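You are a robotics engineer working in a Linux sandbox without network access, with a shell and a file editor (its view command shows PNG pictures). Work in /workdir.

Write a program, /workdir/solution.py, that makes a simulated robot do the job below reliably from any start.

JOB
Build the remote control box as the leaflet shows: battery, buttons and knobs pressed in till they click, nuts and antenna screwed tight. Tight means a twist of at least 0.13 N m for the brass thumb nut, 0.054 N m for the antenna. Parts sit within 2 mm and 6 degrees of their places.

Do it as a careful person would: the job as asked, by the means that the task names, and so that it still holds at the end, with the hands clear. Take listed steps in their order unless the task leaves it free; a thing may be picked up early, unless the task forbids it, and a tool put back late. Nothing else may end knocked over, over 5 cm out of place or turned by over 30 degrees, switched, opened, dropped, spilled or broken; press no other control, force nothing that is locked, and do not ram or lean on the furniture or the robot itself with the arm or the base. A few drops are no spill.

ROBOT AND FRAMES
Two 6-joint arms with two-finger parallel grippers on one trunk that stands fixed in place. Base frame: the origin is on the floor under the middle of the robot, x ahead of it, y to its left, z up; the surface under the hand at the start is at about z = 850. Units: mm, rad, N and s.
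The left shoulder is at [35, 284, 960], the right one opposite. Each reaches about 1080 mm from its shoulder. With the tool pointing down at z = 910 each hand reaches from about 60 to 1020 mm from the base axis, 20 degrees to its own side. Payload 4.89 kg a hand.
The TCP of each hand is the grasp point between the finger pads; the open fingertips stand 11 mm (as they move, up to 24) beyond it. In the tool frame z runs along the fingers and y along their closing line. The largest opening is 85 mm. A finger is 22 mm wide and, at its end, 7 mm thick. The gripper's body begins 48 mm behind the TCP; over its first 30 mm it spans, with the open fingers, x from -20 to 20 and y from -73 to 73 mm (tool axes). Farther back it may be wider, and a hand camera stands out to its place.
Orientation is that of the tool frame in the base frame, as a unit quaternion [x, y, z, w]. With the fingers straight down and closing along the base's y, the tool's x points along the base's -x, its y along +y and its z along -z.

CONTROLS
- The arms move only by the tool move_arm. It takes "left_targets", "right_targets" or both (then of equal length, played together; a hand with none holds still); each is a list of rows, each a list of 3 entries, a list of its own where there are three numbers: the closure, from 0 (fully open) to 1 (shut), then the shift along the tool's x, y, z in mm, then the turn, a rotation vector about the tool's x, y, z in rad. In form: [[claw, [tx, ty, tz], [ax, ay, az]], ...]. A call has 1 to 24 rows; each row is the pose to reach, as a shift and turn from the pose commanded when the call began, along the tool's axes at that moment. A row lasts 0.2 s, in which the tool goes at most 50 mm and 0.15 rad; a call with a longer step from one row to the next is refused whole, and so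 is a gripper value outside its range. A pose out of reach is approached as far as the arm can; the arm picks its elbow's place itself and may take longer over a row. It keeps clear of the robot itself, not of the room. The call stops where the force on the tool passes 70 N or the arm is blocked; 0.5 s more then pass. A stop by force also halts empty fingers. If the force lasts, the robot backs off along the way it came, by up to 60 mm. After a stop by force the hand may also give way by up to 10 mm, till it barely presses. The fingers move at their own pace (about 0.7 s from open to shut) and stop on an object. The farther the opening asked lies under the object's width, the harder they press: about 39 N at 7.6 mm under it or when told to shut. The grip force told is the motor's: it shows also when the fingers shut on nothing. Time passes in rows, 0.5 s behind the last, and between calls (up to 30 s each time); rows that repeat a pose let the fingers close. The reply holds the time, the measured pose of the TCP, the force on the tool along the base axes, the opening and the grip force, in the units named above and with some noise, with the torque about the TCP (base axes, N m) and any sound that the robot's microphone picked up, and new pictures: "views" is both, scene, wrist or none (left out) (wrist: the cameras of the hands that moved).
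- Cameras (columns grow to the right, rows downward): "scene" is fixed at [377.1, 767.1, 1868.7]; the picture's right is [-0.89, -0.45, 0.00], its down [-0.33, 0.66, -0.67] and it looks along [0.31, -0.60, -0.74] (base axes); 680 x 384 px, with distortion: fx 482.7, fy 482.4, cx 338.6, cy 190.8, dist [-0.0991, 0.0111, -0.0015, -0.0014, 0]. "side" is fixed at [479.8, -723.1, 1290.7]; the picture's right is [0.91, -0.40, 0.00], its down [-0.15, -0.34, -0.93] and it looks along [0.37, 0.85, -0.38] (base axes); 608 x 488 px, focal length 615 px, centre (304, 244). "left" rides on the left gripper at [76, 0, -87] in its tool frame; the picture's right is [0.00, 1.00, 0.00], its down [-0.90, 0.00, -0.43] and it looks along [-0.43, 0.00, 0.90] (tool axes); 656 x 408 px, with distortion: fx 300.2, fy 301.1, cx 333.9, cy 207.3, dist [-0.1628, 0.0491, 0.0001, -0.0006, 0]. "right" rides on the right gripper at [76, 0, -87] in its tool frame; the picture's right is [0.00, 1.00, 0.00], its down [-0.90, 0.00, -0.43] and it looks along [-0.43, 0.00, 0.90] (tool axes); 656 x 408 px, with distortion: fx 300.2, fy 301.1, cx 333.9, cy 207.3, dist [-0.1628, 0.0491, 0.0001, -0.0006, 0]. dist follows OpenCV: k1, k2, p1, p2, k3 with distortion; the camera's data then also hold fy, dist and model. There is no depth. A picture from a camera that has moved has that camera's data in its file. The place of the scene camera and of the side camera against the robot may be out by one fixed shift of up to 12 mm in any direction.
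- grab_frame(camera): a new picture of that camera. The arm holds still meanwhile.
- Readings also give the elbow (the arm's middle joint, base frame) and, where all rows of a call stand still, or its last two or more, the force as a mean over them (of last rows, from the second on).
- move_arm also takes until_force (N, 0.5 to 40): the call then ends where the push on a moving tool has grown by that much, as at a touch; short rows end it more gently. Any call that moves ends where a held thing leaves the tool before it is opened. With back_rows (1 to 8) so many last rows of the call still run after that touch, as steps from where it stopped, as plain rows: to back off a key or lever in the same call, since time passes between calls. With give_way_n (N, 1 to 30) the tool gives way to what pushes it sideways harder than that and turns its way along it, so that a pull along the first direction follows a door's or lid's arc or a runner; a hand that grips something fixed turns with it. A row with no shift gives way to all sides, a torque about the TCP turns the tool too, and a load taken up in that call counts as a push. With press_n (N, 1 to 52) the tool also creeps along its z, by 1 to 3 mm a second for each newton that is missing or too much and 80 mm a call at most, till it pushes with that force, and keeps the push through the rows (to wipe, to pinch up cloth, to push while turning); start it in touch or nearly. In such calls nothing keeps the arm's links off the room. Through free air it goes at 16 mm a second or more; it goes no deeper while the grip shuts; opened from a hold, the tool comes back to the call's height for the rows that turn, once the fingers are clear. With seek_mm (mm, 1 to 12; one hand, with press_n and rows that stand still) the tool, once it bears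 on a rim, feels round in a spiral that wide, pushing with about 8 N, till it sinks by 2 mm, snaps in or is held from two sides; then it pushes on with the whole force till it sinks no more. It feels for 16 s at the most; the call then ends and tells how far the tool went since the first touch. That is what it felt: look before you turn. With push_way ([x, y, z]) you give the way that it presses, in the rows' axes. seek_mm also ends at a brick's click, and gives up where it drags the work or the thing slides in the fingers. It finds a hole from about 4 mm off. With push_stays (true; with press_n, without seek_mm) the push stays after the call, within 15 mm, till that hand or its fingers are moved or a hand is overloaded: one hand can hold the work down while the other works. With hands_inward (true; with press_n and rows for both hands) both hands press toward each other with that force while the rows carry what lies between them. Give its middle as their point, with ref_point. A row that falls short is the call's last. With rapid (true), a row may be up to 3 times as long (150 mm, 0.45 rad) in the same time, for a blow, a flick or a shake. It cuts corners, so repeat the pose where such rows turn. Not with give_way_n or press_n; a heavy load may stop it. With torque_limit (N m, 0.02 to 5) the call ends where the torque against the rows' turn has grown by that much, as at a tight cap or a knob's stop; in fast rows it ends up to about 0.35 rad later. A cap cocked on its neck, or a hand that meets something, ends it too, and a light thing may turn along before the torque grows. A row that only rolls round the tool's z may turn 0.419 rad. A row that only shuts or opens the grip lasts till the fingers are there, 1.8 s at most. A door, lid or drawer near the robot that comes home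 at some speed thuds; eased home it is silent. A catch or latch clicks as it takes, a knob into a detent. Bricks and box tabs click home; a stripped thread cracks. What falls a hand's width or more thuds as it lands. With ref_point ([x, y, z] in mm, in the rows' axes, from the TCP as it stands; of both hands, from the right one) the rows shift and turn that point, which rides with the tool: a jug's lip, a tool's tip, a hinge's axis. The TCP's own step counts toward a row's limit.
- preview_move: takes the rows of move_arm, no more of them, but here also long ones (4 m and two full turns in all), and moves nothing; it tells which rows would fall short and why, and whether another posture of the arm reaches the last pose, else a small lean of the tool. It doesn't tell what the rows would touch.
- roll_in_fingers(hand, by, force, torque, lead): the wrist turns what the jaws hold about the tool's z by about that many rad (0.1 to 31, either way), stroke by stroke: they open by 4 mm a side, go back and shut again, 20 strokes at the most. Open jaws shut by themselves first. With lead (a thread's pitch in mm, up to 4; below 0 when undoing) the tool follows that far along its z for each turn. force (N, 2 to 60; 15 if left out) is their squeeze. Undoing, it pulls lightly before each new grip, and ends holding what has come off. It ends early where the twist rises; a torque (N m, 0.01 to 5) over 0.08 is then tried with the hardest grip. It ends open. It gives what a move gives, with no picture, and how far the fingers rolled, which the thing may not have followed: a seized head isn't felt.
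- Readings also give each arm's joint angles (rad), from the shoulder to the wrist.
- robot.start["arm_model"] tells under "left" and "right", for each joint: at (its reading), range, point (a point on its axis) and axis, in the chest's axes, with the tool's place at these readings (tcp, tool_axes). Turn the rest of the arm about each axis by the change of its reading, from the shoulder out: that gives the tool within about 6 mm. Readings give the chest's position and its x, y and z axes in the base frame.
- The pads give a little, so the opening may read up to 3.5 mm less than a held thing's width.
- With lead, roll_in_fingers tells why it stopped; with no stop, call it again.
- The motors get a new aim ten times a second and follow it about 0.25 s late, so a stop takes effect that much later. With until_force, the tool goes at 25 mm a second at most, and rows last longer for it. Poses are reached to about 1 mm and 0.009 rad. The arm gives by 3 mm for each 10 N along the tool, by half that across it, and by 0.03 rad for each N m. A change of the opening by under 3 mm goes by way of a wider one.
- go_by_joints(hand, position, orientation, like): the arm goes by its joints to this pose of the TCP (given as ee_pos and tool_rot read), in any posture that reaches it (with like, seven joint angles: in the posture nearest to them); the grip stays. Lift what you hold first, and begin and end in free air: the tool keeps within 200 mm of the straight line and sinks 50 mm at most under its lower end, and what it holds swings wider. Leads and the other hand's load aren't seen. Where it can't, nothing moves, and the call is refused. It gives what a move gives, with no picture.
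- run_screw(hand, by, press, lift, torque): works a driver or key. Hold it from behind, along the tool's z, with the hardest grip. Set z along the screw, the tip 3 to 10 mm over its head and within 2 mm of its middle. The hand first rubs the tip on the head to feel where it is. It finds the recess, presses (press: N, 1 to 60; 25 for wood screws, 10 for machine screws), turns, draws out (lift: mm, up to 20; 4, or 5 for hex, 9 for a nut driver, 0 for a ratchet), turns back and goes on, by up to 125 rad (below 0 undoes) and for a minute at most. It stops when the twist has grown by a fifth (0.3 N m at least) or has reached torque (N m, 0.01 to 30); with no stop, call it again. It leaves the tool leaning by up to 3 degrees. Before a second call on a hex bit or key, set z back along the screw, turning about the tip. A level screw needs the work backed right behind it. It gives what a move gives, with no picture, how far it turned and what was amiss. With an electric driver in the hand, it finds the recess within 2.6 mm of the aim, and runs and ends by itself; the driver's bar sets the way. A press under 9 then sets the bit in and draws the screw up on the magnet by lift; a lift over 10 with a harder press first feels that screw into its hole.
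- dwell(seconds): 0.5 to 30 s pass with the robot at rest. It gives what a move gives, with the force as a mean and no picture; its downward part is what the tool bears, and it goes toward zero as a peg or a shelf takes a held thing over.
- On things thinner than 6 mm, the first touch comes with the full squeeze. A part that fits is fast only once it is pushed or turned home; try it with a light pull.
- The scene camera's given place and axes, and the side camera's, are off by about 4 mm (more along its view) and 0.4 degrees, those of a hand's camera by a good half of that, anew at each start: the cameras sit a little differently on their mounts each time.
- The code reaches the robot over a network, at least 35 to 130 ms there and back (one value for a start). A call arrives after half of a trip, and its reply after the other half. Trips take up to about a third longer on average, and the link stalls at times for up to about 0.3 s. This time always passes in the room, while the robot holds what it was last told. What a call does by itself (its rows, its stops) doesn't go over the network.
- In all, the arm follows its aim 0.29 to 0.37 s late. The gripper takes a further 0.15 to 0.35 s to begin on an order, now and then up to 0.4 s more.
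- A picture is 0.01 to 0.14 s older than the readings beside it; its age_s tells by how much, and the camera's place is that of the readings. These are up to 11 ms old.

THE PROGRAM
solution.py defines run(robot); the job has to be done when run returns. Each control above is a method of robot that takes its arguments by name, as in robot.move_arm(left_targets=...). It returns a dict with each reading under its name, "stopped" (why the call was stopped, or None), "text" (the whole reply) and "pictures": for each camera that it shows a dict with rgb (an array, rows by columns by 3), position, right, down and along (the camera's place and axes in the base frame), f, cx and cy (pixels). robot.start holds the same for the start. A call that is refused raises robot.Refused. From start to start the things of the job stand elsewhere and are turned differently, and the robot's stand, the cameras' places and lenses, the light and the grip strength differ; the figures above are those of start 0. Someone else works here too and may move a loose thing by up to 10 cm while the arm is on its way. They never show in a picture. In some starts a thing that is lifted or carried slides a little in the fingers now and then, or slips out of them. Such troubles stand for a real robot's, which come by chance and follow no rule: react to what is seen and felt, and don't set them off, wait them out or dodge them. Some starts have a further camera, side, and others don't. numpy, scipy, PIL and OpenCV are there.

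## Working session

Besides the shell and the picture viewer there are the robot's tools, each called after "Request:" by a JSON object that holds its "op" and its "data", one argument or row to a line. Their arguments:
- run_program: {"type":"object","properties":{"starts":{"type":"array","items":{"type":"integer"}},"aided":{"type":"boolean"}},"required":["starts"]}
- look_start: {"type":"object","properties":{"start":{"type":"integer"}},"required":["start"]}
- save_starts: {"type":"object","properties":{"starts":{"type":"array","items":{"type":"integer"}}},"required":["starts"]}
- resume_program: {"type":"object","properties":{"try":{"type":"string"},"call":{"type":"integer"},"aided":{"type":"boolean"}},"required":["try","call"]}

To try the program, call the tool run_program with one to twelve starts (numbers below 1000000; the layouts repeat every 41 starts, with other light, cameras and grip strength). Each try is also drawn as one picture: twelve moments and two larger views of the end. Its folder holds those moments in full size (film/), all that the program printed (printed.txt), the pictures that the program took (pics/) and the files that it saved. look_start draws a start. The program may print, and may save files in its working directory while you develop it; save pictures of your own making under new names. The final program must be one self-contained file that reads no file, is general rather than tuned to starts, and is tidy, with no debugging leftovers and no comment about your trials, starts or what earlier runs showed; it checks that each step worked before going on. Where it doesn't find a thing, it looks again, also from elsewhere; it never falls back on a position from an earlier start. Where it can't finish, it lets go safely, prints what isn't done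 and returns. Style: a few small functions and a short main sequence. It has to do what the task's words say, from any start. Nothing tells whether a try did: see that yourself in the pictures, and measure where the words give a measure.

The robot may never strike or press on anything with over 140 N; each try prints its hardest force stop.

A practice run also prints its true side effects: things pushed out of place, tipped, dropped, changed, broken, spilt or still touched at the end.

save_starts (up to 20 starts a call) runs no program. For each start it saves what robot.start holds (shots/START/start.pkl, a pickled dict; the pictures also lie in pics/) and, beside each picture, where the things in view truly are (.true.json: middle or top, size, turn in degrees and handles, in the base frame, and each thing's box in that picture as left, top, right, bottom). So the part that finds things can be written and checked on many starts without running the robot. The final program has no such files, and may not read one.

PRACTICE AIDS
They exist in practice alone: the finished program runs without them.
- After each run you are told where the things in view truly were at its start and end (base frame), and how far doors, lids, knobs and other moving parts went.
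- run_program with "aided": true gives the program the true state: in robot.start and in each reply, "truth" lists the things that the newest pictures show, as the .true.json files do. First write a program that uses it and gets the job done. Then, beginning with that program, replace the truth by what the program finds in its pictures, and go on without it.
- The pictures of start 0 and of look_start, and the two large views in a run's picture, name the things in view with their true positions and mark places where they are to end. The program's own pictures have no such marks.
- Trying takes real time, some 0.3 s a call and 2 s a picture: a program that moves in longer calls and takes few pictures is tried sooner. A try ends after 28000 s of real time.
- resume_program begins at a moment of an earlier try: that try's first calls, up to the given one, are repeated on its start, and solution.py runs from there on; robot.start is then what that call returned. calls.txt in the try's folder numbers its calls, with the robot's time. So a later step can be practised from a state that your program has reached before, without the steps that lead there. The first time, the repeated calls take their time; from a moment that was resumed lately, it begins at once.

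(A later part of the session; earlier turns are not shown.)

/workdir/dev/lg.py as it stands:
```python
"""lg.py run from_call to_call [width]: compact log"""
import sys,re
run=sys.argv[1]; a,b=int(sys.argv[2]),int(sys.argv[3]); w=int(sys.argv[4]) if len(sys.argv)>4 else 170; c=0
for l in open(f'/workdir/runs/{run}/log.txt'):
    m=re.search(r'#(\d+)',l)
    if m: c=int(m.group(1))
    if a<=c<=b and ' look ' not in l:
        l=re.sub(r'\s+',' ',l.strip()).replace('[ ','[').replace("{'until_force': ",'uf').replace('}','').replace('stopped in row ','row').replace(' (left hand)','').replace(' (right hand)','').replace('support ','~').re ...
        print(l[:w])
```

Request:
{"op": "run_program", "data": {
  "starts": [38,0,27,20,14,4,8,21,3,33],
  "aided": true
}}

```text
start 38: the program ran to its end; ended at 1005 s after 403 calls; force stops 0; side effects: none; picture: runs/019_start38/film.png
truly, at the start (base frame, mm): front panel middle [996.0, 108.0, 884.0], turned -135.0 degrees; nine-volt battery middle [589.0, -234.0, 866.0], turned 17.0 degrees; brass thumb nut middle [750.0, -437.0, 856.0], turned -16.0 degrees; brass thumb nut middle [692.0, -173.0, 865.0], turned -124.0 degrees; green push button middle [601.0, -334.0, 864.0], turned -120.0 degrees; yellow push button middle [795.0, -180.0, 873.0], turned -135.0 degrees; red push button middle [760.0, -216.0, 873.0], turned -135.0 degrees; blue push button middle [836.0, -350.0, 864.0], turned 98.0 degrees; encoder knob middle [670.0, -214.0, 867.0], turned 71.0 degrees; encoder knob middle [672.0, -299.0, 867.0], turned 166.0 degrees; encoder knob middle [631.0, -281.0, 858.0], turned 134.0 degrees; antenna middle [647.0, -244.0, 892.0], turned -135.0 degrees; fifth-lowest-row far-right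 drawer middle [994.0, -441.0, 1112.0], slid to 4.0 (shut 0.0, open 118.0); motors drawer middle [997.0, -443.0, 1157.0], slid to 0.0 (shut 0.0, open 118.0); fourth-lowest-row far-right drawer middle [997.0, -443.0, 1067.0], slid to 0.0 (shut 0.0, open 118.0); proto drawer middle [1017.0, -422.0, 1200.0], slid to 0.0 (shut 0.0, open 118.0)
truly, at the end (base frame, mm): front panel middle [848.0, -42.0, 916.0], turned -135.0 degrees; nine-volt battery middle [814.0, -65.0, 872.0], turned -135.0 degrees; brass thumb nut middle [937.0, -16.0, 914.0], turned 1.0 degrees; brass thumb nut middle [821.0, -132.0, 914.0], turned -107.0 degrees; green push button middle [896.0, -2.0, 902.0], turned -96.0 degrees; yellow push button middle [871.0, -27.0, 902.0], turned -3.0 degrees; red push button middle [870.0, 25.0, 902.0], turned -125.0 degrees; blue push button middle [844.0, -1.0, 902.0], turned 124.0 degrees; encoder knob middle [816.0, -82.0, 919.0], turned -91.0 degrees; encoder knob middle [804.0, -39.0, 919.0], turned -140.0 degrees; encoder knob middle [774.0, -69.0, 919.0], turned 127.0 degrees; antenna middle [853.0, -97.0, 943.0], turned -111.0 degrees
truly, parts that move: fifth-lowest-row far-right drawer slides from 0 (shut) to 118 (open) mm: 4 at the start, 4 to 4 on the way, 4 at the end; motors drawer slides from 0 (shut) to 118 (open) mm: 0 at the start, 0 to 0 on the way, 0 at the end; fourth-lowest-row far-right drawer slides from 0 (shut) to 118 (open) mm: 0 at the start, 0 to 0 on the way, 0 at the end; proto drawer slides from 0 (shut) to 118 (open) mm: 0 at the start, 0 to 0 on the way, 0 at the end; fourth-lowest-row fifth-from-left drawer slides from 0 (shut) to 118 (open) mm: 0 at the start, 0 to 0 on the way, 0 at the end; third-lowest-row centre-right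 drawer slides from 0 (shut) to 118 (open) mm: 0 at the start, 0 to 0 on the way, 0 at the end; sweep button slides from 0 (shut) to 3 (open) mm: -0 at the start, -0 to -0 on the way, -0 at the end; third-lowest-row far-right drawer slides from 0 (shut) to 118 (open) mm: 0 at the start, 0 to 0 on the way, 0 at the end
the box is built
clock 1005.3 cpu 227

start 0: the program ran to its end; ended at 1045 s after 396 calls; force stops 0; side effects: none; picture: runs/019_start0/film.png
truly, at the start (base frame, mm): front panel middle [758.0, 302.0, 881.0], turned -2.0 degrees; nine-volt battery middle [760.0, -179.0, 868.0], turned -19.0 degrees; brass thumb nut middle [1052.0, -189.0, 856.0], turned 122.0 degrees; brass thumb nut middle [847.0, -10.0, 865.0], turned -79.0 degrees; green push button middle [789.0, -45.0, 873.0], turned -4.0 degrees; yellow push button middle [890.0, -15.0, 873.0], turned -90.0 degrees; red push button middle [899.0, -144.0, 873.0], turned -165.0 degrees; blue push button middle [989.0, -184.0, 864.0], turned 25.0 degrees; encoder knob middle [849.0, -313.0, 858.0], turned 49.0 degrees; encoder knob middle [799.0, -287.0, 858.0], turned 163.0 degrees; encoder knob middle [875.0, -204.0, 858.0], turned -4.0 degrees; antenna middle [830.0, -165.0, 892.0], turned -90.0 degrees; control case middle [828.0, 120.0, 886.0], turned -90.0 degrees; green project board middle [828.0, 120.0, 861.0], turned -90.0 degrees
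truly, at the end (base frame, mm): front panel middle [829.0, 120.0, 916.0], turned -90.0 degrees; nine-volt battery middle [820.0, 79.0, 872.0], turned -90.0 degrees; brass thumb nut middle [872.0, 201.0, 914.0], turned 133.0 degrees; brass thumb nut middle [873.0, 37.0, 914.0], turned -138.0 degrees; green push button middle [835.0, 182.0, 902.0], turned 40.0 degrees; yellow push button middle [835.0, 146.0, 902.0], turned -121.0 degrees; red push button middle [797.0, 182.0, 902.0], turned -127.0 degrees; blue push button middle [797.0, 146.0, 902.0], turned 61.0 degrees; encoder knob middle [796.0, 48.0, 919.0], turned 73.0 degrees; encoder knob middle [796.0, 90.0, 919.0], turned -170.0 degrees; encoder knob middle [835.0, 69.0, 919.0], turned -4.0 degrees; antenna middle [872.0, 84.0, 943.0], turned -152.0 degrees
truly, parts that move: fourth-lowest-row fifth-from-left drawer slides from 0 (shut) to 118 (open) mm: 0 at the start, 0 to 0 on the way, 0 at the end; third-lowest-row centre-right drawer slides from 0 (shut) to 118 (open) mm: 0 at the start, 0 to 0 on the way, 0 at the end; sweep button slides from 0 (shut) to 3 (open) mm: -0 at the start, -0 to -0 on the way, -0 at the end; servo tester switch turns from -12 (shut) to 12 (open) degrees: -12 at the start, -12 to -12 on the way, -12 at the end; fifth-lowest-row far-right drawer slides from 0 (shut) to 118 (open) mm: 4 at the start, 4 to 4 on the way, 4 at the end; fourth-lowest-row far-right drawer slides from 0 (shut) to 118 (open) mm: 0 at the start, 0 to 0 on the way, 0 at the end; motors drawer slides from 0 (shut) to 118 (open) mm: 0 at the start, 0 to 0 on the way, 0 at the end; third-lowest-row far-right drawer slides from 0 (shut) to 118 (open) mm: 0 at the start, 0 to 0 on the way, 0 at the end
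the box is built
clock 1044.8 cpu 176

start 27: the program ran to its end; ended at 1306 s after 533 calls; force stops 0; side effects: remote button yellow is still touched; picture: runs/019_start27/film.png
truly, at the start (base frame, mm): front panel middle [1031.0, 72.0, 884.0], turned -135.0 degrees; nine-volt battery middle [585.0, -325.0, 859.0], turned -95.0 degrees; brass thumb nut middle [764.0, -138.0, 865.0], turned -67.0 degrees; brass thumb nut middle [771.0, -406.0, 856.0], turned -86.0 degrees; green push button middle [791.0, -260.0, 873.0], turned 34.0 degrees; yellow push button middle [834.0, -392.0, 864.0], turned -163.0 degrees; red push button middle [828.0, -210.0, 873.0], turned -22.0 degrees; blue push button middle [665.0, -236.0, 873.0], turned -131.0 degrees; encoder knob middle [663.0, -386.0, 858.0], turned -16.0 degrees; encoder knob middle [765.0, -222.0, 867.0], turned 165.0 degrees; encoder knob middle [716.0, -324.0, 867.0], turned 7.0 degrees; antenna middle [682.0, -279.0, 892.0], turned -135.0 degrees
truly, at the end (base frame, mm): front panel middle [885.0, -74.0, 916.0], turned -135.0 degrees; nine-volt battery middle [851.0, -98.0, 872.0], turned -135.0 degrees; brass thumb nut middle [859.0, -164.0, 914.0], turned 4.0 degrees; brass thumb nut middle [691.0, -1.0, 859.0], turned 111.0 degrees; green push button middle [793.0, -259.0, 873.0], turned 34.0 degrees; yellow push button middle [907.0, -61.0, 930.0], turned -141.0 degrees; red push button middle [785.0, -171.0, 873.0], turned -8.0 degrees; blue push button middle [667.0, -235.0, 873.0], turned -131.0 degrees; encoder knob middle [663.0, -386.0, 858.0], turned -16.0 degrees; encoder knob middle [767.0, -221.0, 867.0], turned 165.0 degrees; encoder knob middle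 [718.0, -323.0, 867.0], turned 7.0 degrees; antenna middle [685.0, -278.0, 892.0], turned -135.0 degrees; control case middle [885.0, -75.0, 886.0], turned -135.0 degrees; green project board middle [885.0, -75.0, 861.0], turned -135.0 degrees; remote control leaflet middle [1038.0, -209.0, 983.0], turned -135.0 degrees; battery pack middle [1169.0, 192.0, 896.0], turned -135.0 degrees
truly, parts that move: sweep button slides from 0 (shut) to 3 (open) mm: -0 at the start, -0 to -0 on the way, -0 at the end; fourth-lowest-row fifth-from-left drawer slides from 0 (shut) to 118 (open) mm: 0 at the start, 0 to 0 on the way, 0 at the end; fifth-lowest-row far-right drawer slides from 0 (shut) to 118 (open) mm: 4 at the start, 4 to 4 on the way, 4 at the end; fourth-lowest-row far-right drawer slides from 0 (shut) to 118 (open) mm: 0 at the start, 0 to 0 on the way, 0 at the end; motors drawer slides from 0 (shut) to 118 (open) mm: 0 at the start, 0 to 0 on the way, 0 at the end; third-lowest-row far-right drawer slides from 0 (shut) to 118 (open) mm: 0 at the start, 0 to 0 on the way, 0 at the end; bottom-row far-right drawer slides from 0 (shut) to 118 (open) mm: 0 at the start, 0 to 0 on the way, 0 at the end; second-lowest-row far-right drawer slides from 0 (shut) to 118 (open) mm: 0 at the start, 0 to 0 on the way, 0 at the end
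trouble: a part slipped out of the right hand
trouble: a part slipped out of the right hand
trouble: the nut does not come to stand
trouble: a part slipped out of the right hand
clock 1305.5 cpu 433

start 20: the program ran to its end; ended at 1306 s after 365 calls; force stops 0; side effects: remote button yellow on the floor; picture: runs/019_start20/film.png
truly, at the start (base frame, mm): front panel middle [992.0, 288.0, 884.0], turned 152.0 degrees; nine-volt battery middle [725.0, -278.0, 859.0], turned -146.0 degrees; brass thumb nut middle [669.0, -267.0, 856.0], turned -26.0 degrees; brass thumb nut middle [707.0, 61.0, 865.0], turned 88.0 degrees; green push button middle [738.0, -79.0, 873.0], turned -117.0 degrees; yellow push button middle [611.0, -124.0, 864.0], turned -89.0 degrees; red push button middle [783.0, -52.0, 873.0], turned 136.0 degrees; blue push button middle [692.0, 7.0, 873.0], turned -172.0 degrees; encoder knob middle [578.0, -186.0, 858.0], turned 98.0 degrees; encoder knob middle [522.0, -121.0, 858.0], turned -157.0 degrees; encoder knob middle [780.0, -172.0, 858.0], turned 101.0 degrees; antenna middle [647.0, -103.0, 892.0], turned -135.0 degrees; control case middle [847.0, 100.0, 886.0], turned -135.0 degrees
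truly, at the end (base frame, mm): front panel middle [716.0, -192.0, 915.0], turned 132.0 degrees; nine-volt battery middle [693.0, -155.0, 876.0], turned 133.0 degrees; brass thumb nut middle [738.0, -283.0, 911.0], turned -19.0 degrees; brass thumb nut middle [628.0, -161.0, 921.0], turned 138.0 degrees; green push button middle [588.0, -165.0, 874.0], turned -120.0 degrees; yellow push button middle [659.0, -47.0, 13.0], turned -42.0 degrees; red push button middle [606.0, -183.0, 873.0], turned 71.0 degrees; blue push button middle [545.0, -78.0, 873.0], turned -174.0 degrees; encoder knob middle [497.0, -240.0, 858.0], turned 165.0 degrees; encoder knob middle [434.0, -175.0, 858.0], turned -114.0 degrees; encoder knob middle [800.0, -183.0, 858.0], turned 139.0 degrees; antenna middle [497.0, -187.0, 892.0], turned -137.0 degrees; closet door middle [543.0, -919.0, 1015.0], turned to 0.0 degrees (shut 0.0, open 95.0)
truly, parts that move: closet door turns from 0 (shut) to 95 (open) degrees: 0 at the start, 0 to 0 on the way, 0 at the end; fourth-lowest-row fifth-from-left drawer slides from 0 (shut) to 118 (open) mm: 0 at the start, 0 to 0 on the way, 0 at the end; sweep button slides from 0 (shut) to 3 (open) mm: -0 at the start, -0 to -0 on the way, -0 at the end; fifth-lowest-row far-right drawer slides from 0 (shut) to 118 (open) mm: 4 at the start, 4 to 4 on the way, 4 at the end; fourth-lowest-row far-right drawer slides from 0 (shut) to 118 (open) mm: 0 at the start, 0 to 0 on the way, 0 at the end; motors drawer slides from 0 (shut) to 118 (open) mm: 0 at the start, 0 to 0 on the way, 0 at the end; third-lowest-row far-right drawer slides from 0 (shut) to 118 (open) mm: 0 at the start, 0 to 0 on the way, 0 at the end; second-lowest-row far-right drawer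 slides from 0 (shut) to 118 (open) mm: 0 at the start, 0 to 0 on the way, 0 at the end
trouble: the left arm was stopped: out of reach
trouble: no nut is to be seen
trouble: no nut is to be seen
trouble: the yellow button is not where it was
trouble: no yellow button is to be seen
clock 1305.9 cpu 1031

start 14: the program ran to its end; ended at 1276 s after 462 calls; force stops 0; side effects: none; picture: runs/019_start14/film.png
truly, at the start (base frame, mm): front panel middle [957.0, 236.0, 881.0], turned -55.0 degrees; nine-volt battery middle [550.0, -204.0, 859.0], turned 86.0 degrees; brass thumb nut middle [641.0, -112.0, 865.0], turned -86.0 degrees; brass thumb nut middle [690.0, -124.0, 865.0], turned 58.0 degrees; green push button middle [789.0, -308.0, 864.0], turned 176.0 degrees; yellow push button middle [692.0, -49.0, 873.0], turned -147.0 degrees; red push button middle [736.0, -344.0, 864.0], turned -26.0 degrees; blue push button middle [721.0, -89.0, 873.0], turned 118.0 degrees; encoder knob middle [982.0, 70.0, 867.0], turned -70.0 degrees; encoder knob middle [720.0, -162.0, 867.0], turned 71.0 degrees; encoder knob middle [630.0, -211.0, 858.0], turned 69.0 degrees; antenna middle [647.0, -173.0, 892.0], turned -135.0 degrees
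truly, at the end (base frame, mm): front panel middle [847.0, 28.0, 916.0], turned -136.0 degrees; nine-volt battery middle [813.0, 6.0, 872.0], turned -135.0 degrees; brass thumb nut middle [936.0, 55.0, 914.0], turned -71.0 degrees; brass thumb nut middle [820.0, -61.0, 914.0], turned 120.0 degrees; green push button middle [895.0, 67.0, 902.0], turned 164.0 degrees; yellow push button middle [869.0, 42.0, 902.0], turned -106.0 degrees; red push button middle [869.0, 94.0, 902.0], turned 11.0 degrees; blue push button middle [843.0, 69.0, 902.0], turned 127.0 degrees; encoder knob middle [982.0, 68.0, 867.0], turned -70.0 degrees; encoder knob middle [814.0, -12.0, 919.0], turned 79.0 degrees; encoder knob middle [802.0, 31.0, 919.0], turned 90.0 degrees; antenna middle [851.0, -28.0, 943.0], turned 179.0 degrees
truly, parts that move: sweep button slides from 0 (shut) to 3 (open) mm: -0 at the start, -0 to -0 on the way, -0 at the end; fourth-lowest-row far-right drawer slides from 0 (shut) to 118 (open) mm: 0 at the start, 0 to 0 on the way, 0 at the end; fifth-lowest-row far-right drawer slides from 0 (shut) to 118 (open) mm: 4 at the start, 4 to 4 on the way, 4 at the end; servo tester switch turns from -12 (shut) to 12 (open) degrees: -12 at the start, -12 to -12 on the way, -12 at the end; second-lowest-row far-right drawer slides from 0 (shut) to 118 (open) mm: 0 at the start, 0 to 0 on the way, 0 at the end; third-lowest-row far-right drawer slides from 0 (shut) to 118 (open) mm: 0 at the start, 0 to 0 on the way, 0 at the end; bottom-row far-right drawer slides from 0 (shut) to 118 (open) mm: 0 at the start, 0 to 0 on the way, 0 at the end
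trouble: the knob cannot be reached where it lies
trouble: the knob cannot be reached where it lies
trouble: the knob cannot be reached where it lies
the box is built
clock 1275.6 cpu 369

start 4: the program ran to its end; ended at 1303 s after 498 calls; force stops 0; side effects: none; picture: runs/019_start4/film.png
truly, at the start (base frame, mm): front panel middle [928.0, 272.0, 882.0], turned -159.0 degrees; nine-volt battery middle [578.0, -86.0, 868.0], turned -131.0 degrees; brass thumb nut middle [718.0, -222.0, 856.0], turned 176.0 degrees; brass thumb nut middle [528.0, -193.0, 856.0], turned 67.0 degrees; green push button middle [570.0, -218.0, 864.0], turned 142.0 degrees; yellow push button middle [736.0, -87.0, 873.0], turned 93.0 degrees; red push button middle [632.0, -28.0, 873.0], turned -47.0 degrees; blue push button middle [495.0, -142.0, 864.0], turned -80.0 degrees; encoder knob middle [676.0, -229.0, 860.0], turned -148.0 degrees; encoder knob middle [714.0, -138.0, 867.0], turned 161.0 degrees; encoder knob middle [693.0, -289.0, 858.0], turned 83.0 degrees; antenna middle [612.0, -138.0, 892.0], turned -135.0 degrees
truly, at the end (base frame, mm): front panel middle [810.0, 64.0, 916.0], turned -135.0 degrees; nine-volt battery middle [776.0, 42.0, 872.0], turned -136.0 degrees; brass thumb nut middle [718.0, -222.0, 856.0], turned 176.0 degrees; brass thumb nut middle [783.0, -25.0, 914.0], turned 34.0 degrees; green push button middle [859.0, 103.0, 902.0], turned 157.0 degrees; yellow push button middle [833.0, 78.0, 902.0], turned 107.0 degrees; red push button middle [832.0, 130.0, 902.0], turned -33.0 degrees; blue push button middle [806.0, 105.0, 902.0], turned -75.0 degrees; encoder knob middle [622.0, 142.0, 860.0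], turned 74.0 degrees; encoder knob middle [778.0, 24.0, 919.0], turned 100.0 degrees; encoder knob middle [766.0, 66.0, 919.0], turned 110.0 degrees; antenna middle [610.0, -138.0, 892.0], turned -135.0 degrees; control case middle [810.0, 64.0, 886.0], turned -135.0 degrees; green project board middle [810.0, 65.0, 861.0], turned -135.0 degrees; remote control leaflet middle [953.0, -76.0, 983.0], turned -135.0 degrees
truly, parts that move: closet door turns from 0 (shut) to 95 (open) degrees: 0 at the start, 0 to 0 on the way, 0 at the end; fourth-lowest-row fifth-from-left drawer slides from 0 (shut) to 118 (open) mm: 0 at the start, 0 to 0 on the way, 0 at the end; sweep button slides from 0 (shut) to 3 (open) mm: -0 at the start, -0 to -0 on the way, -0 at the end; fifth-lowest-row far-right drawer slides from 0 (shut) to 118 (open) mm: 4 at the start, 4 to 4 on the way, 4 at the end; fourth-lowest-row far-right drawer slides from 0 (shut) to 118 (open) mm: 0 at the start, 0 to 0 on the way, 0 at the end; motors drawer slides from 0 (shut) to 118 (open) mm: 0 at the start, 0 to 0 on the way, 0 at the end; third-lowest-row far-right drawer slides from 0 (shut) to 118 (open) mm: 0 at the start, 0 to 0 on the way, 0 at the end; door lever turns from 0 (shut) to 40 (open) degrees: -0 at the start, -0 to -0 on the way, -0 at the end
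trouble: the nut cannot be reached where it lies
trouble: the nut cannot be reached where it lies
trouble: the nut cannot be reached where it lies
trouble: the nut cannot be reached where it lies
trouble: the knob does not come to stand
clock 1302.6 cpu 355

start 8: the program ran to its end; ended at 1067 s after 426 calls; force stops 0; side effects: none; picture: runs/019_start8/film.png
truly, at the start (base frame, mm): front panel middle [916.0, 136.0, 881.0], turned -100.0 degrees; nine-volt battery middle [533.0, -256.0, 864.0], turned -30.0 degrees; brass thumb nut middle [769.0, -406.0, 856.0], turned -152.0 degrees; brass thumb nut middle [651.0, -175.0, 865.0], turned -168.0 degrees; green push button middle [689.0, -286.0, 873.0], turned -135.0 degrees; yellow push button middle [561.0, -402.0, 864.0], turned 168.0 degrees; red push button middle [725.0, -251.0, 873.0], turned -135.0 degrees; blue push button middle [582.0, -306.0, 864.0], turned -163.0 degrees; encoder knob middle [667.0, -392.0, 858.0], turned -161.0 degrees; encoder knob middle [655.0, -239.0, 867.0], turned 125.0 degrees; encoder knob middle [698.0, -335.0, 862.0], turned 155.0 degrees; antenna middle [612.0, -279.0, 892.0], turned -135.0 degrees; control case middle [812.0, -76.0, 886.0], turned -135.0 degrees; green project board middle [812.0, -76.0, 861.0], turned -135.0 degrees
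truly, at the end (base frame, mm): front panel middle [811.0, -76.0, 916.0], turned -135.0 degrees; nine-volt battery middle [778.0, -99.0, 872.0], turned -134.0 degrees; brass thumb nut middle [901.0, -49.0, 914.0], turned -132.0 degrees; brass thumb nut middle [785.0, -165.0, 914.0], turned 163.0 degrees; green push button middle [859.0, -37.0, 902.0], turned -111.0 degrees; yellow push button middle [834.0, -62.0, 902.0], turned -165.0 degrees; red push button middle [833.0, -10.0, 902.0], turned -56.0 degrees; blue push button middle [807.0, -35.0, 902.0], turned -144.0 degrees; encoder knob middle [767.0, -74.0, 919.0], turned -155.0 degrees; encoder knob middle [779.0, -116.0, 919.0], turned 131.0 degrees; encoder knob middle [737.0, -103.0, 919.0], turned 47.0 degrees; antenna middle [816.0, -132.0, 943.0], turned -117.0 degrees
truly, parts that move: sweep button slides from 0 (shut) to 3 (open) mm: -0 at the start, -0 to -0 on the way, -0 at the end; fourth-lowest-row far-right drawer slides from 0 (shut) to 118 (open) mm: 0 at the start, 0 to 0 on the way, 0 at the end; fifth-lowest-row far-right drawer slides from 0 (shut) to 118 (open) mm: 4 at the start, 4 to 4 on the way, 4 at the end; motors drawer slides from 0 (shut) to 118 (open) mm: 0 at the start, 0 to 0 on the way, 0 at the end; servo tester switch turns from -12 (shut) to 12 (open) degrees: -12 at the start, -12 to -12 on the way, -12 at the end; second-lowest-row far-right drawer slides from 0 (shut) to 118 (open) mm: 0 at the start, 0 to 0 on the way, 0 at the end; bottom-row far-right drawer slides from 0 (shut) to 118 (open) mm: 0 at the start, 0 to 0 on the way, 0 at the end; second-lowest-row centre-left drawer slides from 0 (shut) to 118 (open) mm: 0 at the start, 0 to 0 on the way, 0 at the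 end
trouble: a part slipped out of the right hand
the box is built
clock 1066.8 cpu 250

start 21: the program ran to its end; ended at 1301 s after 413 calls; force stops 0; side effects: none; picture: runs/019_start21/film.png
truly, at the start (base frame, mm): front panel middle [778.0, 280.0, 884.0], turned -90.0 degrees; nine-volt battery middle [720.0, -202.0, 868.0], turned -86.0 degrees; brass thumb nut middle [878.0, -188.0, 858.0], turned -16.0 degrees; brass thumb nut middle [804.0, -284.0, 856.0], turned -127.0 degrees; green push button middle [845.0, -264.0, 863.0], turned 150.0 degrees; yellow push button middle [840.0, -65.0, 873.0], turned -90.0 degrees; red push button middle [792.0, -114.0, 873.0], turned 48.0 degrees; blue push button middle [838.0, -336.0, 864.0], turned 125.0 degrees; encoder knob middle [966.0, -193.0, 858.0], turned -169.0 degrees; encoder knob middle [922.0, -170.0, 858.0], turned 168.0 degrees; encoder knob middle [714.0, -147.0, 867.0], turned -22.0 degrees; antenna middle [780.0, -215.0, 892.0], turned -90.0 degrees; control case middle [778.0, 70.0, 886.0], turned -90.0 degrees; green project board middle [778.0, 70.0, 861.0], turned -90.0 degrees
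truly, at the end (base frame, mm): front panel middle [778.0, 69.0, 916.0], turned -90.0 degrees; nine-volt battery middle [770.0, 29.0, 872.0], turned -90.0 degrees; brass thumb nut middle [643.0, -10.0, 856.0], turned -88.0 degrees; brass thumb nut middle [804.0, -284.0, 856.0], turned -127.0 degrees; green push button middle [845.0, -264.0, 863.0], turned 150.0 degrees; yellow push button middle [840.0, -65.0, 873.0], turned -90.0 degrees; red push button middle [792.0, -114.0, 873.0], turned 48.0 degrees; blue push button middle [838.0, -336.0, 864.0], turned 125.0 degrees; encoder knob middle [966.0, -193.0, 858.0], turned -169.0 degrees; encoder knob middle [922.0, -170.0, 858.0], turned 168.0 degrees; encoder knob middle [714.0, -147.0, 867.0], turned -22.0 degrees; antenna middle [780.0, -215.0, 892.0], turned -90.0 degrees
truly, parts that move: fourth-lowest-row fifth-from-left drawer slides from 0 (shut) to 118 (open) mm: 0 at the start, 0 to 0 on the way, 0 at the end; sweep button slides from 0 (shut) to 3 (open) mm: -0 at the start, -0 to -0 on the way, -0 at the end; servo tester switch turns from -12 (shut) to 12 (open) degrees: -12 at the start, -12 to -12 on the way, -12 at the end; fifth-lowest-row far-right drawer slides from 0 (shut) to 118 (open) mm: 4 at the start, 4 to 4 on the way, 4 at the end; fourth-lowest-row far-right drawer slides from 0 (shut) to 118 (open) mm: 0 at the start, 0 to 0 on the way, 0 at the end; motors drawer slides from 0 (shut) to 118 (open) mm: 0 at the start, 0 to 0 on the way, 0 at the end; third-lowest-row far-right drawer slides from 0 (shut) to 118 (open) mm: 0 at the start, 0 to 0 on the way, 0 at the end
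trouble: the battery is not where it was
trouble: a part slipped out of the left hand
trouble: the nut does not come to stand
trouble: the nut does not come to stand
clock 1301.0 cpu 429

start 3: the program ran to its end; ended at 1089 s after 463 calls; force stops 0; side effects: none; picture: runs/019_start3/film.png
truly, at the start (base frame, mm): front panel middle [890.0, 72.0, 884.0], turned -135.0 degrees; nine-volt battery middle [554.0, -225.0, 868.0], turned 121.0 degrees; brass thumb nut middle [600.0, -133.0, 865.0], turned -135.0 degrees; brass thumb nut middle [677.0, -188.0, 865.0], turned 56.0 degrees; green push button middle [664.0, -350.0, 864.0], turned 91.0 degrees; yellow push button middle [570.0, -469.0, 864.0], turned 82.0 degrees; red push button middle [503.0, -373.0, 864.0], turned -46.0 degrees; blue push button middle [551.0, -369.0, 863.0], turned -12.0 degrees; encoder knob middle [428.0, -310.0, 858.0], turned 108.0 degrees; encoder knob middle [719.0, -443.0, 858.0], turned -142.0 degrees; encoder knob middle [464.0, -335.0, 858.0], turned -116.0 degrees; antenna middle [541.0, -279.0, 892.0], turned -135.0 degrees; fifth-lowest-row far-right drawer middle [888.0, -476.0, 1112.0], slid to 4.0 (shut 0.0, open 118.0); fourth-lowest-row far-right drawer middle [891.0, -479.0, 1067.0], slid to 0.0 (shut 0.0, open 118.0); motors drawer middle [891.0, -479.0, 1157.0], slid to 0.0 (shut 0.0, open 118.0); breadboard middle [899.0, -444.0, 1195.0], turned -141.0 degrees
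truly, at the end (base frame, mm): front panel middle [740.0, -78.0, 916.0], turned -135.0 degrees; nine-volt battery middle [706.0, -100.0, 872.0], turned -135.0 degrees; brass thumb nut middle [829.0, -50.0, 914.0], turned -165.0 degrees; brass thumb nut middle [713.0, -166.0, 914.0], turned 116.0 degrees; green push button middle [788.0, -38.0, 902.0], turned 101.0 degrees; yellow push button middle [762.0, -64.0, 902.0], turned 124.0 degrees; red push button middle [761.0, -11.0, 902.0], turned -11.0 degrees; blue push button middle [736.0, -37.0, 902.0], turned 48.0 degrees; encoder knob middle [665.0, -105.0, 919.0], turned 133.0 degrees; encoder knob middle [708.0, -118.0, 919.0], turned 75.0 degrees; encoder knob middle [695.0, -75.0, 919.0], turned -91.0 degrees; antenna middle [744.0, -134.0, 943.0], turned -120.0 degrees
truly, parts that move: fifth-lowest-row far-right drawer slides from 0 (shut) to 118 (open) mm: 4 at the start, 4 to 4 on the way, 4 at the end; fourth-lowest-row far-right drawer slides from 0 (shut) to 118 (open) mm: 0 at the start, 0 to 0 on the way, 0 at the end; motors drawer slides from 0 (shut) to 118 (open) mm: 0 at the start, 0 to 0 on the way, 0 at the end; fourth-lowest-row fifth-from-left drawer slides from 0 (shut) to 118 (open) mm: 0 at the start, 0 to 0 on the way, 0 at the end; third-lowest-row centre-right drawer slides from 0 (shut) to 118 (open) mm: 0 at the start, 0 to 0 on the way, 0 at the end; sweep button slides from 0 (shut) to 3 (open) mm: -0 at the start, -0 to -0 on the way, -0 at the end; third-lowest-row far-right drawer slides from 0 (shut) to 118 (open) mm: 0 at the start, 0 to 0 on the way, 0 at the end; second-lowest-row far-right drawer slides from 0 (shut) to 118 (open) mm: 0 at the start, 0 to 0 on the way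, 0 at the end
trouble: a part slipped out of the right hand
trouble: a part slipped out of the left hand
the box is built
clock 1089.0 cpu 205

start 33: the program ran to its end; ended at 816 s after 344 calls; force stops 0; side effects: none; picture: runs/019_start33/film.png
truly, at the start (base frame, mm): front panel middle [578.0, 280.0, 884.0], turned -90.0 degrees; nine-volt battery middle [520.0, -202.0, 868.0], turned -86.0 degrees; brass thumb nut middle [511.0, -101.0, 865.0], turned 137.0 degrees; brass thumb nut middle [809.0, -228.0, 856.0], turned 47.0 degrees; green push button middle [654.0, -322.0, 864.0], turned 131.0 degrees; yellow push button middle [584.0, -118.0, 873.0], turned 145.0 degrees; red push button middle [721.0, -176.0, 864.0], turned -117.0 degrees; blue push button middle [747.0, -298.0, 864.0], turned -25.0 degrees; encoder knob middle [624.0, -164.0, 867.0], turned 94.0 degrees; encoder knob middle [516.0, -274.0, 858.0], turned -159.0 degrees; encoder knob middle [650.0, -59.0, 867.0], turned -130.0 degrees; antenna middle [580.0, -215.0, 892.0], turned -90.0 degrees; control case middle [578.0, 70.0, 886.0], turned -90.0 degrees; green project board middle [578.0, 70.0, 861.0], turned -90.0 degrees; remote control leaflet middle [778.0, 70.0, 983.0], turned -90.0 degrees; battery pack middle [591.0, 462.0, 896.0], turned -90.0 degrees
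truly, at the end (base frame, mm): front panel middle [577.0, 70.0, 916.0], turned -90.0 degrees; nine-volt battery middle [569.0, 30.0, 872.0], turned -91.0 degrees; brass thumb nut middle [621.0, -12.0, 914.0], turned 66.0 degrees; brass thumb nut middle [621.0, 152.0, 914.0], turned 51.0 degrees; green push button middle [583.0, 132.0, 902.0], turned 176.0 degrees; yellow push button middle [583.0, 96.0, 902.0], turned 163.0 degrees; red push button middle [545.0, 132.0, 902.0], turned -95.0 degrees; blue push button middle [545.0, 96.0, 902.0], turned 13.0 degrees; encoder knob middle [544.0, 40.0, 919.0], turned 111.0 degrees; encoder knob middle [544.0, -2.0, 919.0], turned -143.0 degrees; encoder knob middle [583.0, 19.0, 919.0], turned -175.0 degrees; antenna middle [620.0, 33.0, 943.0], turned -67.0 degrees; servo angle dial middle [541.0, 538.0, 889.0], turned to -0.0 degrees (shut -90.0, open 90.0); servo tester switch middle [537.0, 494.0, 882.0], turned to -12.0 degrees (shut -12.0, open 12.0); sweep button middle [537.0, 458.0, 883.0], slid to -0.0 (shut 0.0, open 3.0); practice board middle [570.0, 640.0, 858.0], turned -86.0 degrees
truly, parts that move: fifth-lowest-row fifth-from-left drawer slides from 0 (shut) to 118 (open) mm: 0 at the start, 0 to 0 on the way, 0 at the end; sweep button slides from 0 (shut) to 3 (open) mm: -0 at the start, -0 to -0 on the way, -0 at the end; servo tester switch turns from -12 (shut) to 12 (open) degrees: -12 at the start, -12 to -12 on the way, -12 at the end; servo angle dial turns from -90 (shut) to 90 (open) degrees: -0 at the start, -0 to -0 on the way, -0 at the end; servo horn turns from -92 (shut) to 92 (open) degrees: -0 at the start, -0 to -0 on the way, -0 at the end; fourth-lowest-row far-right drawer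 slides from 0 (shut) to 118 (open) mm: 0 at the start, 0 to 0 on the way, 0 at the end; fifth-lowest-row far-right drawer slides from 0 (shut) to 118 (open) mm: 4 at the start, 4 to 4 on the way, 4 at the end; motors drawer slides from 0 (shut) to 118 (open) mm: 0 at the start, 0 to 0 on the way, 0 at the end
the box is built
clock 816.2 cpu 148
```

```bash
cd /workdir; grep -n '!!\|^> install' runs/019_start20/log.txt | head -40; python3 dev/lg.py 019_start20 100 185 190
```

```text
39:> install #24 t56 battery (40, -7.8, 12)
74:> install #42 t108 panel (0, 0, 58)
123:> install #70 t160 nut (82, 43, 58)
186:> install #112 t282 nut (-82, 43, 58)
219:!! trouble: the left arm was stopped: out of reach
233:> install #141 t343 nut (-82, 43, 58)
324:!! trouble: no nut is to be seen
327:> install #208 t603 nut (-82, 43, 58)
408:!! trouble: no nut is to be seen
411:!! GIVING UP ('nut', (-82, 43, 58))
412:> install #267 t847 yellow button (-26, 6, 38)
446:!! trouble: the yellow button is not where it was
451:> install #291 t984 yellow button (-26, 6, 38)
550:!! trouble: no yellow button is to be seen
553:> install #364 t1281 yellow button (-26, 6, 38)
#100 t240 r 18r c1.00 {'rapid': True, 'torque_limit': 0.14 p [76.8 44.4 935.7] T0.2 Y-50 f [1.4 2.7 -0.5] tz -0.01 g19.7 39.0
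#101 t244 r 18r c0.69 {'rapid': True p [79.2 47.2 935.6] T0.1 Y-90 f [-0.6 0. 0.1] tz 0.01 g26.1 0.0
#102 t249 r 18r c1.00 {'rapid': True, 'torque_limit': 0.14 p [77.5 44.3 934.7] T0.2 Y-50 f [-3.7 0.5 0.4] tz 0.02 g19.4 38.7
#103 t254 r 18r c0.69 {'rapid': True p [78.9 47.2 935.2] T0.0 Y-90 f [0.1 0.3 0.2] tz 0.01 g26.0 0.0
#104 t258 r 18r c1.00 {'rapid': True, 'torque_limit': 0.14 p [77.5 44.3 933.6] T0.0 Y-50 f [0.7 1.5 -0.4] tz 0.03 g19.2 38.8
#105 t263 r 18r c0.69 {'rapid': True p [78.4 47.2 934.3] T0.3 Y-90 f [0. 0.6 0.3] tz 0.01 g25.7 0.0
#106 t268 r 18r c1.00 {'rapid': True, 'torque_limit': 0.14 p [77.2 43.9 934. ] T0.1 Y-50 f [1.5 -1.6 0.1] tz 0.04 g17.9 39.3
#107 t273 r 18r c0.69 {'rapid': True p [78.4 47. 934.9] T0.2 Y-90 f [-0.4 0.4 0.3] tz 0.01 g26.2 0.0
#108 t276 r 18r c1.00 {'rapid': True, 'torque_limit': 0.14 p [86.9 44.8 934.6] T0.1 Y154 f [0.3 0.6 0.2] tz -0.18 g18.3 38.9 row9: the torque grew by the amount asked
#109 t278 r 4r c0.69 {'rapid': True p [84.1 46.3 934.6] T0.1 Y-155 f [0.4 -0.1 0. ] tz 0.01 g26.5 0.0
#110 t279 r 14r c1.00 {'rapid': True, 'torque_limit': 0.14 p [84.2 46.3 934.8] T0.4 Y-166 f [3.1 -0.5 1.6] tz -0.23 g17.8 38.3 row4: the torque grew by the amount asked
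< tighten +67s cpu 0.4
#111 t281 r 1r c0.69 p [84.1 45.9 934.6] T0.4 Y-163 f [0.4 -0.1 0.5] tz 0.01 g26.5 0.1
#112 t282 r 1r c0.69 p [84.6 45.1 955.8] T0.4 Y-163 f [0.2 -0.2 0.2] tz -0.03 g26.5 0.0
< install +122s cpu 11.4
> install #112 t282 nut (-82, 43, 58)
> look_closely #112 t282
#113 t285 r 9r c0.69 p [384.2 135.7 946.3] T0.1 Y154 f [0. 0.3 0.3] tz -0.04 g26.5 0.1
#115 t288 r 14r c0.69 p [382.7 133.3 945.7] T0.1 Y54 f [0.2 0.3 -0.2] tz -0.01 g26.5 0.0
< look_closely +7s cpu 1.0 nut [383.6 133.6 0. ] T0 (err [0.5 0.5 -0.2] tt0) up 1.00
> next_move #116 t288 (-82, 43, 58)
< next_move +0s cpu 4.5 left cost 97 direct True T25/25 opening 34
> pick #116 t288
#117 t298 r 14r c0.69 p [868.1 123.4 1119.2] T0.1 Y90 f [0.3 0.3 -0.1] tz 0.0 g26.5 0.2
#118 t304 l 24r c0.60 p [388. 126.8 909.2] T25.0 Y78 f [-0.1 0.4 0. ] tz 0.0 g34.0 0.2
#119 t306 l 1r c0.60 p [388. 126.8 909.2] T25.0 Y78 f [0. -0.6 -0.4] tz -0.04 g34.0 0.1
#120 t307 l 1r c0.60 p [388. 126.8 909.2] T25.0 Y78 f [-0.9 -0.2 0.6] tz 0.01 g34.0 0.0
~pick nut [383.2 133.1 0. ] T0 (err [0.4 1.2 -0.2] tt0) 0.55
#122 t309 l 6r c0.60 uf6 p [388.1 124.7 883.6] T25.0 Y78 f [0.5 0.6 0.5] tz 0.0 g34.0 0.0
#123 t310 l 3r c0.60 uf6 p [387.4 124.1 875.6] T25.0 Y78 f [0.8 2.1 3.1] tz 0.0 g34.0 0.0
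#124 t312 l 1r c1.00 p [387.9 124.1 876.4] T25.1 Y78 f [-0.9 -0.1 3.3] tz 0.02 g18.1 38.5
< pick +24s cpu 0.6
#125 t313 l 1r c1.00 p [388.1 124.8 889.3] T25.0 Y78 f [-0.6 0.7 -0.4] tz -0.02 g18.1 38.8
#126 t319 l 24r c1.00 p [-54.7 43.2 949. ] T24.9 Y108 f [0.2 0.1 0.2] tz -0.01 g18.1 39.0
#127 t320 l 2r c1.00 p [-74.2 39.4 947.3] T24.9 Y110 f [-0.4 -0.9 -0.6] tz 0.0 g18.1 38.7
> start_thread #127 t320 (-82, 43, 58)
> line_up #127 t320 (-82, 43, 58)
~line_up nut [-83.9 43.4 70.9] T0 (err [0.5 1.1 -0.3] tt1) 0.55
~line_up closed case [0.4 -1.7 0.1] T0 0.64
< line_up +0s cpu 0.4 move [-2.54 0.11 -13.74] box [845.94 99.67 850. ] held at [1.9 0. 28.2]
#129 t322 l 1r c1.00 p [-73. 39.7 940. ] T25.0 Y110 f [5.7 -2.8 -0.6] tz -0.01 g18.1 38.5
#130 t323 l 7r c1.00 uf3 p [-73.3 39.7 939.3] T25.0 Y109 f [0.3 -1.1 0.7] tz -0.01 g18.1 39.5 row4: TOUCH
#131 t324 l 1r c1.00 p [-73.2 39.7 939.3] T25.1 Y110 f [4. -1.8 2.1] tz -0.02 g18.1 38.5
#132 t327 l 14r c1.00 {'rapid': True p [-90. 37.4 939.1] T25.0 Y-6 f [10.2 -4.1 2.6] tz 0.12 g18.1 38.7 left hand out of reach, approached as far as the arm can: row 12 (row 12: joint 3 at i
!! trouble: the left arm was stopped: out of reach
> recover #132 t327
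#133 t328 l 1r c1.00 p [-83. 20.6 952.7] T24.7 Y-6 f [11.6 0.4 -0.4] tz 0.1 g18.6 38.8
> put_down #133 t328
#134 t334 l 24r c1.00 p [368.4 118.8 928.2] T24.6 Y74 f [2.6 8. 14.1] tz 0.03 g18.1 38.8 heard: thud, thud
#135 t335 l 2r c1.00 p [384.6 122.8 927.4] T26.9 Y78 f [3.4 16.5 48.3] tz 0.1 g18.1 38.6
#136 t336 l 9r c1.00 uf4 p [384.6 123.2 927.9] T27.1 Y78 f [-0.9 3.6 3.9] tz 0.02 g18.1 38.9 row3: TOUCH
#137 t338 l 24r c1.00 uf3 p [384.8 123. 928.1] T27.0 Y78 f [-1.1 1.9 1.9] tz 0.0 g18.1 38.8 row4: TOUCH
#138 t339 l 1r c0.67 p [385. 124.5 928.2] T27.0 Y78 f [-0.4 0.5 -0.8] tz 0.01 g28.1 0.2
#139 t340 l 1r c0.67 p [385.4 122.6 949.6] T27.0 Y78 f [-0.5 1.2 0.1] tz -0.02 g28.1 0.0
< put_down +12s cpu 0.5
#140 t342 l 1r c0.60 p [385.2 122.5 949.8] T27.0 Y78 f [-0.9 -1.4 0.1] tz 0.01 g34.1 0.0
#141 t343 l 2r c0.60 p [386. 123.3 998.9] T27.0 Y78 f [0.2 1. 0.1] tz 0.0 g34.1 0.1
< recover +16s cpu 0.5
> install #141 t343 nut (-82, 43, 58)
> measure_box #141 t343 (-45, 45)
#142 t349 l 24r c0.60 p [19. -724.2 1119.6] T0.2 Y90 f [1.3 -1. -1.1] tz 0.01 g34.1 0.0
#143 t350 l 1r c0.60 p [18.9 -724.2 1119.7] T0.2 Y90 f [0.6 -0.3 -0.1] tz -0.01 g34.1 0.1
#144 t355 r 23r c0.69 p [33.7 -5.1 1006. ] T15.0 Y167 f [0.4 -0.9 0.4] tz 0.0 g26.5 0.0
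#146 t358 r 12r c0.69 p [33.5 -5.8 1005.5] T15.0 Y79 f [0.1 0.2 -0.9] tz 0.02 g26.5 0.0
~measure_box closed case [2. -3.8 -0. ] T0 0.02
< measure_box +15s cpu 2.0
> look_closely #147 t358
#148 t363 r 11r c0.69 p [381.1 130.2 996.3] T0.2 Y104 f [-0.6 -0.3 0.1] tz 0.0 g26.5 0.0
#150 t367 r 15r c0.69 p [378.4 131.9 997.7] T0.1 Y-5 f [0.8 0.4 0.4] tz 0.0 g26.5 0.0
#152 t373 r 24r c0.69 p [377.8 132.4 998.7] T0.2 Y-170 f [0.5 0.7 1.1] tz 0.02 g26.5 0.1
#153 t374 r 4r c0.69 p [378.2 132.6 997.8] T0.3 Y-145 f [-0.2 -0.1 0.4] tz 0.03 g26.5 0.1
< look_closely +16s cpu 44.8 []
> survey #154 t374 nut
#155 t409 r 19r c0.69 p [49.9 7.8 1052.5] T15.1 Y122 f [0.4 0. 0. ] tz 0.01 g26.5 0.1
#157 t411 r 5r c0.69 p [199.3 -30. 1057.1] T0.2 Y123 f [0.1 -0.4 0. ] tz -0.02 g26.5 0.1
#159 t413 r 6r c0.69 p [381. -30.4 1060.1] T0.1 Y119 f [1.5 -0.6 0. ] tz 0.03 g26.5 0.1
#161 t415 r 6r c0.69 p [351.9 161.9 1061.1] T0.3 Y104 f [0.1 0.1 0.7] tz 0.0 g26.5 0.1
< survey +41s cpu 80.3 red button [151.4 65. 9. ] T0 (err [180.5 130.8 -1.3] tt9); green button [202. 52. 9.] T0 (err [153.5 86.3 -2.3] tt11); knob [390.1 13.9 0. ] T0 (err [82.3 54.5 -0.1] 
> survey #162 t415 nut
#163 t448 r 11r c0.69 p [299.7 -219.9 1058.5] T0.1 Y138 f [-0.7 -0.1 -0.1] tz -0.02 g26.5 0.0
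#165 t450 r 7r c0.69 p [98.9 -199.6 1059.7] T0.3 Y136 f [0.7 -0.5 0.2] tz -0.07 g26.5 0.0
< survey +35s cpu 6.7 red button [151.4 65. 9. ] T0 (err [180.5 130.8 -1.3] tt9); green button [202. 52. 9.] T0 (err [153.5 86.3 -2.3] tt11); knob [390.1 13.9 0. ] T0 (err [82.3 54.5 -0.1] t
> survey #166 t450 nut
#167 t462 r 22r c0.69 p [865.9 123.7 1121.1] T0.2 Y90 f [0.4 0.6 0.7] tz 0.03 g26.5 0.1
#168 t466 l 15r c0.60 p [-99.3 -196.2 1059. ] T0.3 Y81 f [0.2 0.5 -0.2] tz 0.0 g34.1 0.1
#170 t468 l 6r c0.60 p [-170.2 -52. 1054.4] T14.6 Y79 f [-0.4 -0.1 -1.1] tz 0.0 g34.1 0.0
< survey +18s cpu 1.9 red button [151.4 65. 9. ] T0 (err [180.5 130.8 -1.3] tt9); green button [202. 52. 9.] T0 (err [153.5 86.3 -2.3] tt11); knob [390.1 13.9 0. ] T0 (err [82.3 54.5 -0.1] t
> survey #171 t468 nut
#172 t474 l 19r c0.60 p [17.6 -723.5 1119. ] T0.3 Y90 f [-0.2 -0.7 -0.1] tz 0.0 g34.1 0.0
#173 t480 r 23r c0.69 p [51.9 9.1 1053.1] T14.8 Y-158 f [0. -0.8 -0.5] tz 0.0 g26.5 0.2
#175 t482 r 5r c0.69 p [200.6 -29.2 1061.6] T0.2 Y-157 f [-0.1 0.8 0. ] tz 0.0 g26.5 0.0
#177 t484 r 6r c0.69 p [380.6 -29.6 1058.5] T0.1 Y-161 f [0.7 0.6 -0.7] tz 0.0 g26.5 0.1
#179 t486 r 6r c0.69 p [349.6 160.3 1060.2] T0.2 Y-176 f [0.3 -0.3 -0.1] tz -0.04 g26.5 0.0
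< survey +18s cpu 64.1 red button [151.4 65. 9. ] T0 (err [180.5 130.8 -1.3] tt9); green button [202. 52. 9.] T0 (err [153.5 86.3 -2.3] tt11); knob [390.1 13.9 0. ] T0 (err [82.3 54.5 -0.1] 
> survey #180 t486 nut
#181 t519 r 11r c0.69 p [299.9 -223.5 1060.7] T0.2 Y-142 f [-0.4 0.3 0.7] tz 0.06 g26.5 0.1
#183 t521 r 7r c0.69 p [99. -198.7 1060.1] T0.0 Y-144 f [-0.2 0.5 1. ] tz -0.02 g26.5 0.0
< survey +35s cpu 1.5 red button [151.4 65. 9. ] T0 (err [180.5 130.8 -1.3] tt9); green button [202. 52. 9.] T0 (err [153.5 86.3 -2.3] tt11); knob [390.1 13.9 0. ] T0 (err [82.3 54.5 -0.1] t
> survey #184 t521 nut
#185 t528 r 24r c0.69 p [812.3 101.6 1115.3] T0.2 Y102 f [-0.1 0.8 0.2] tz 0.0 g26.5 0.1
```

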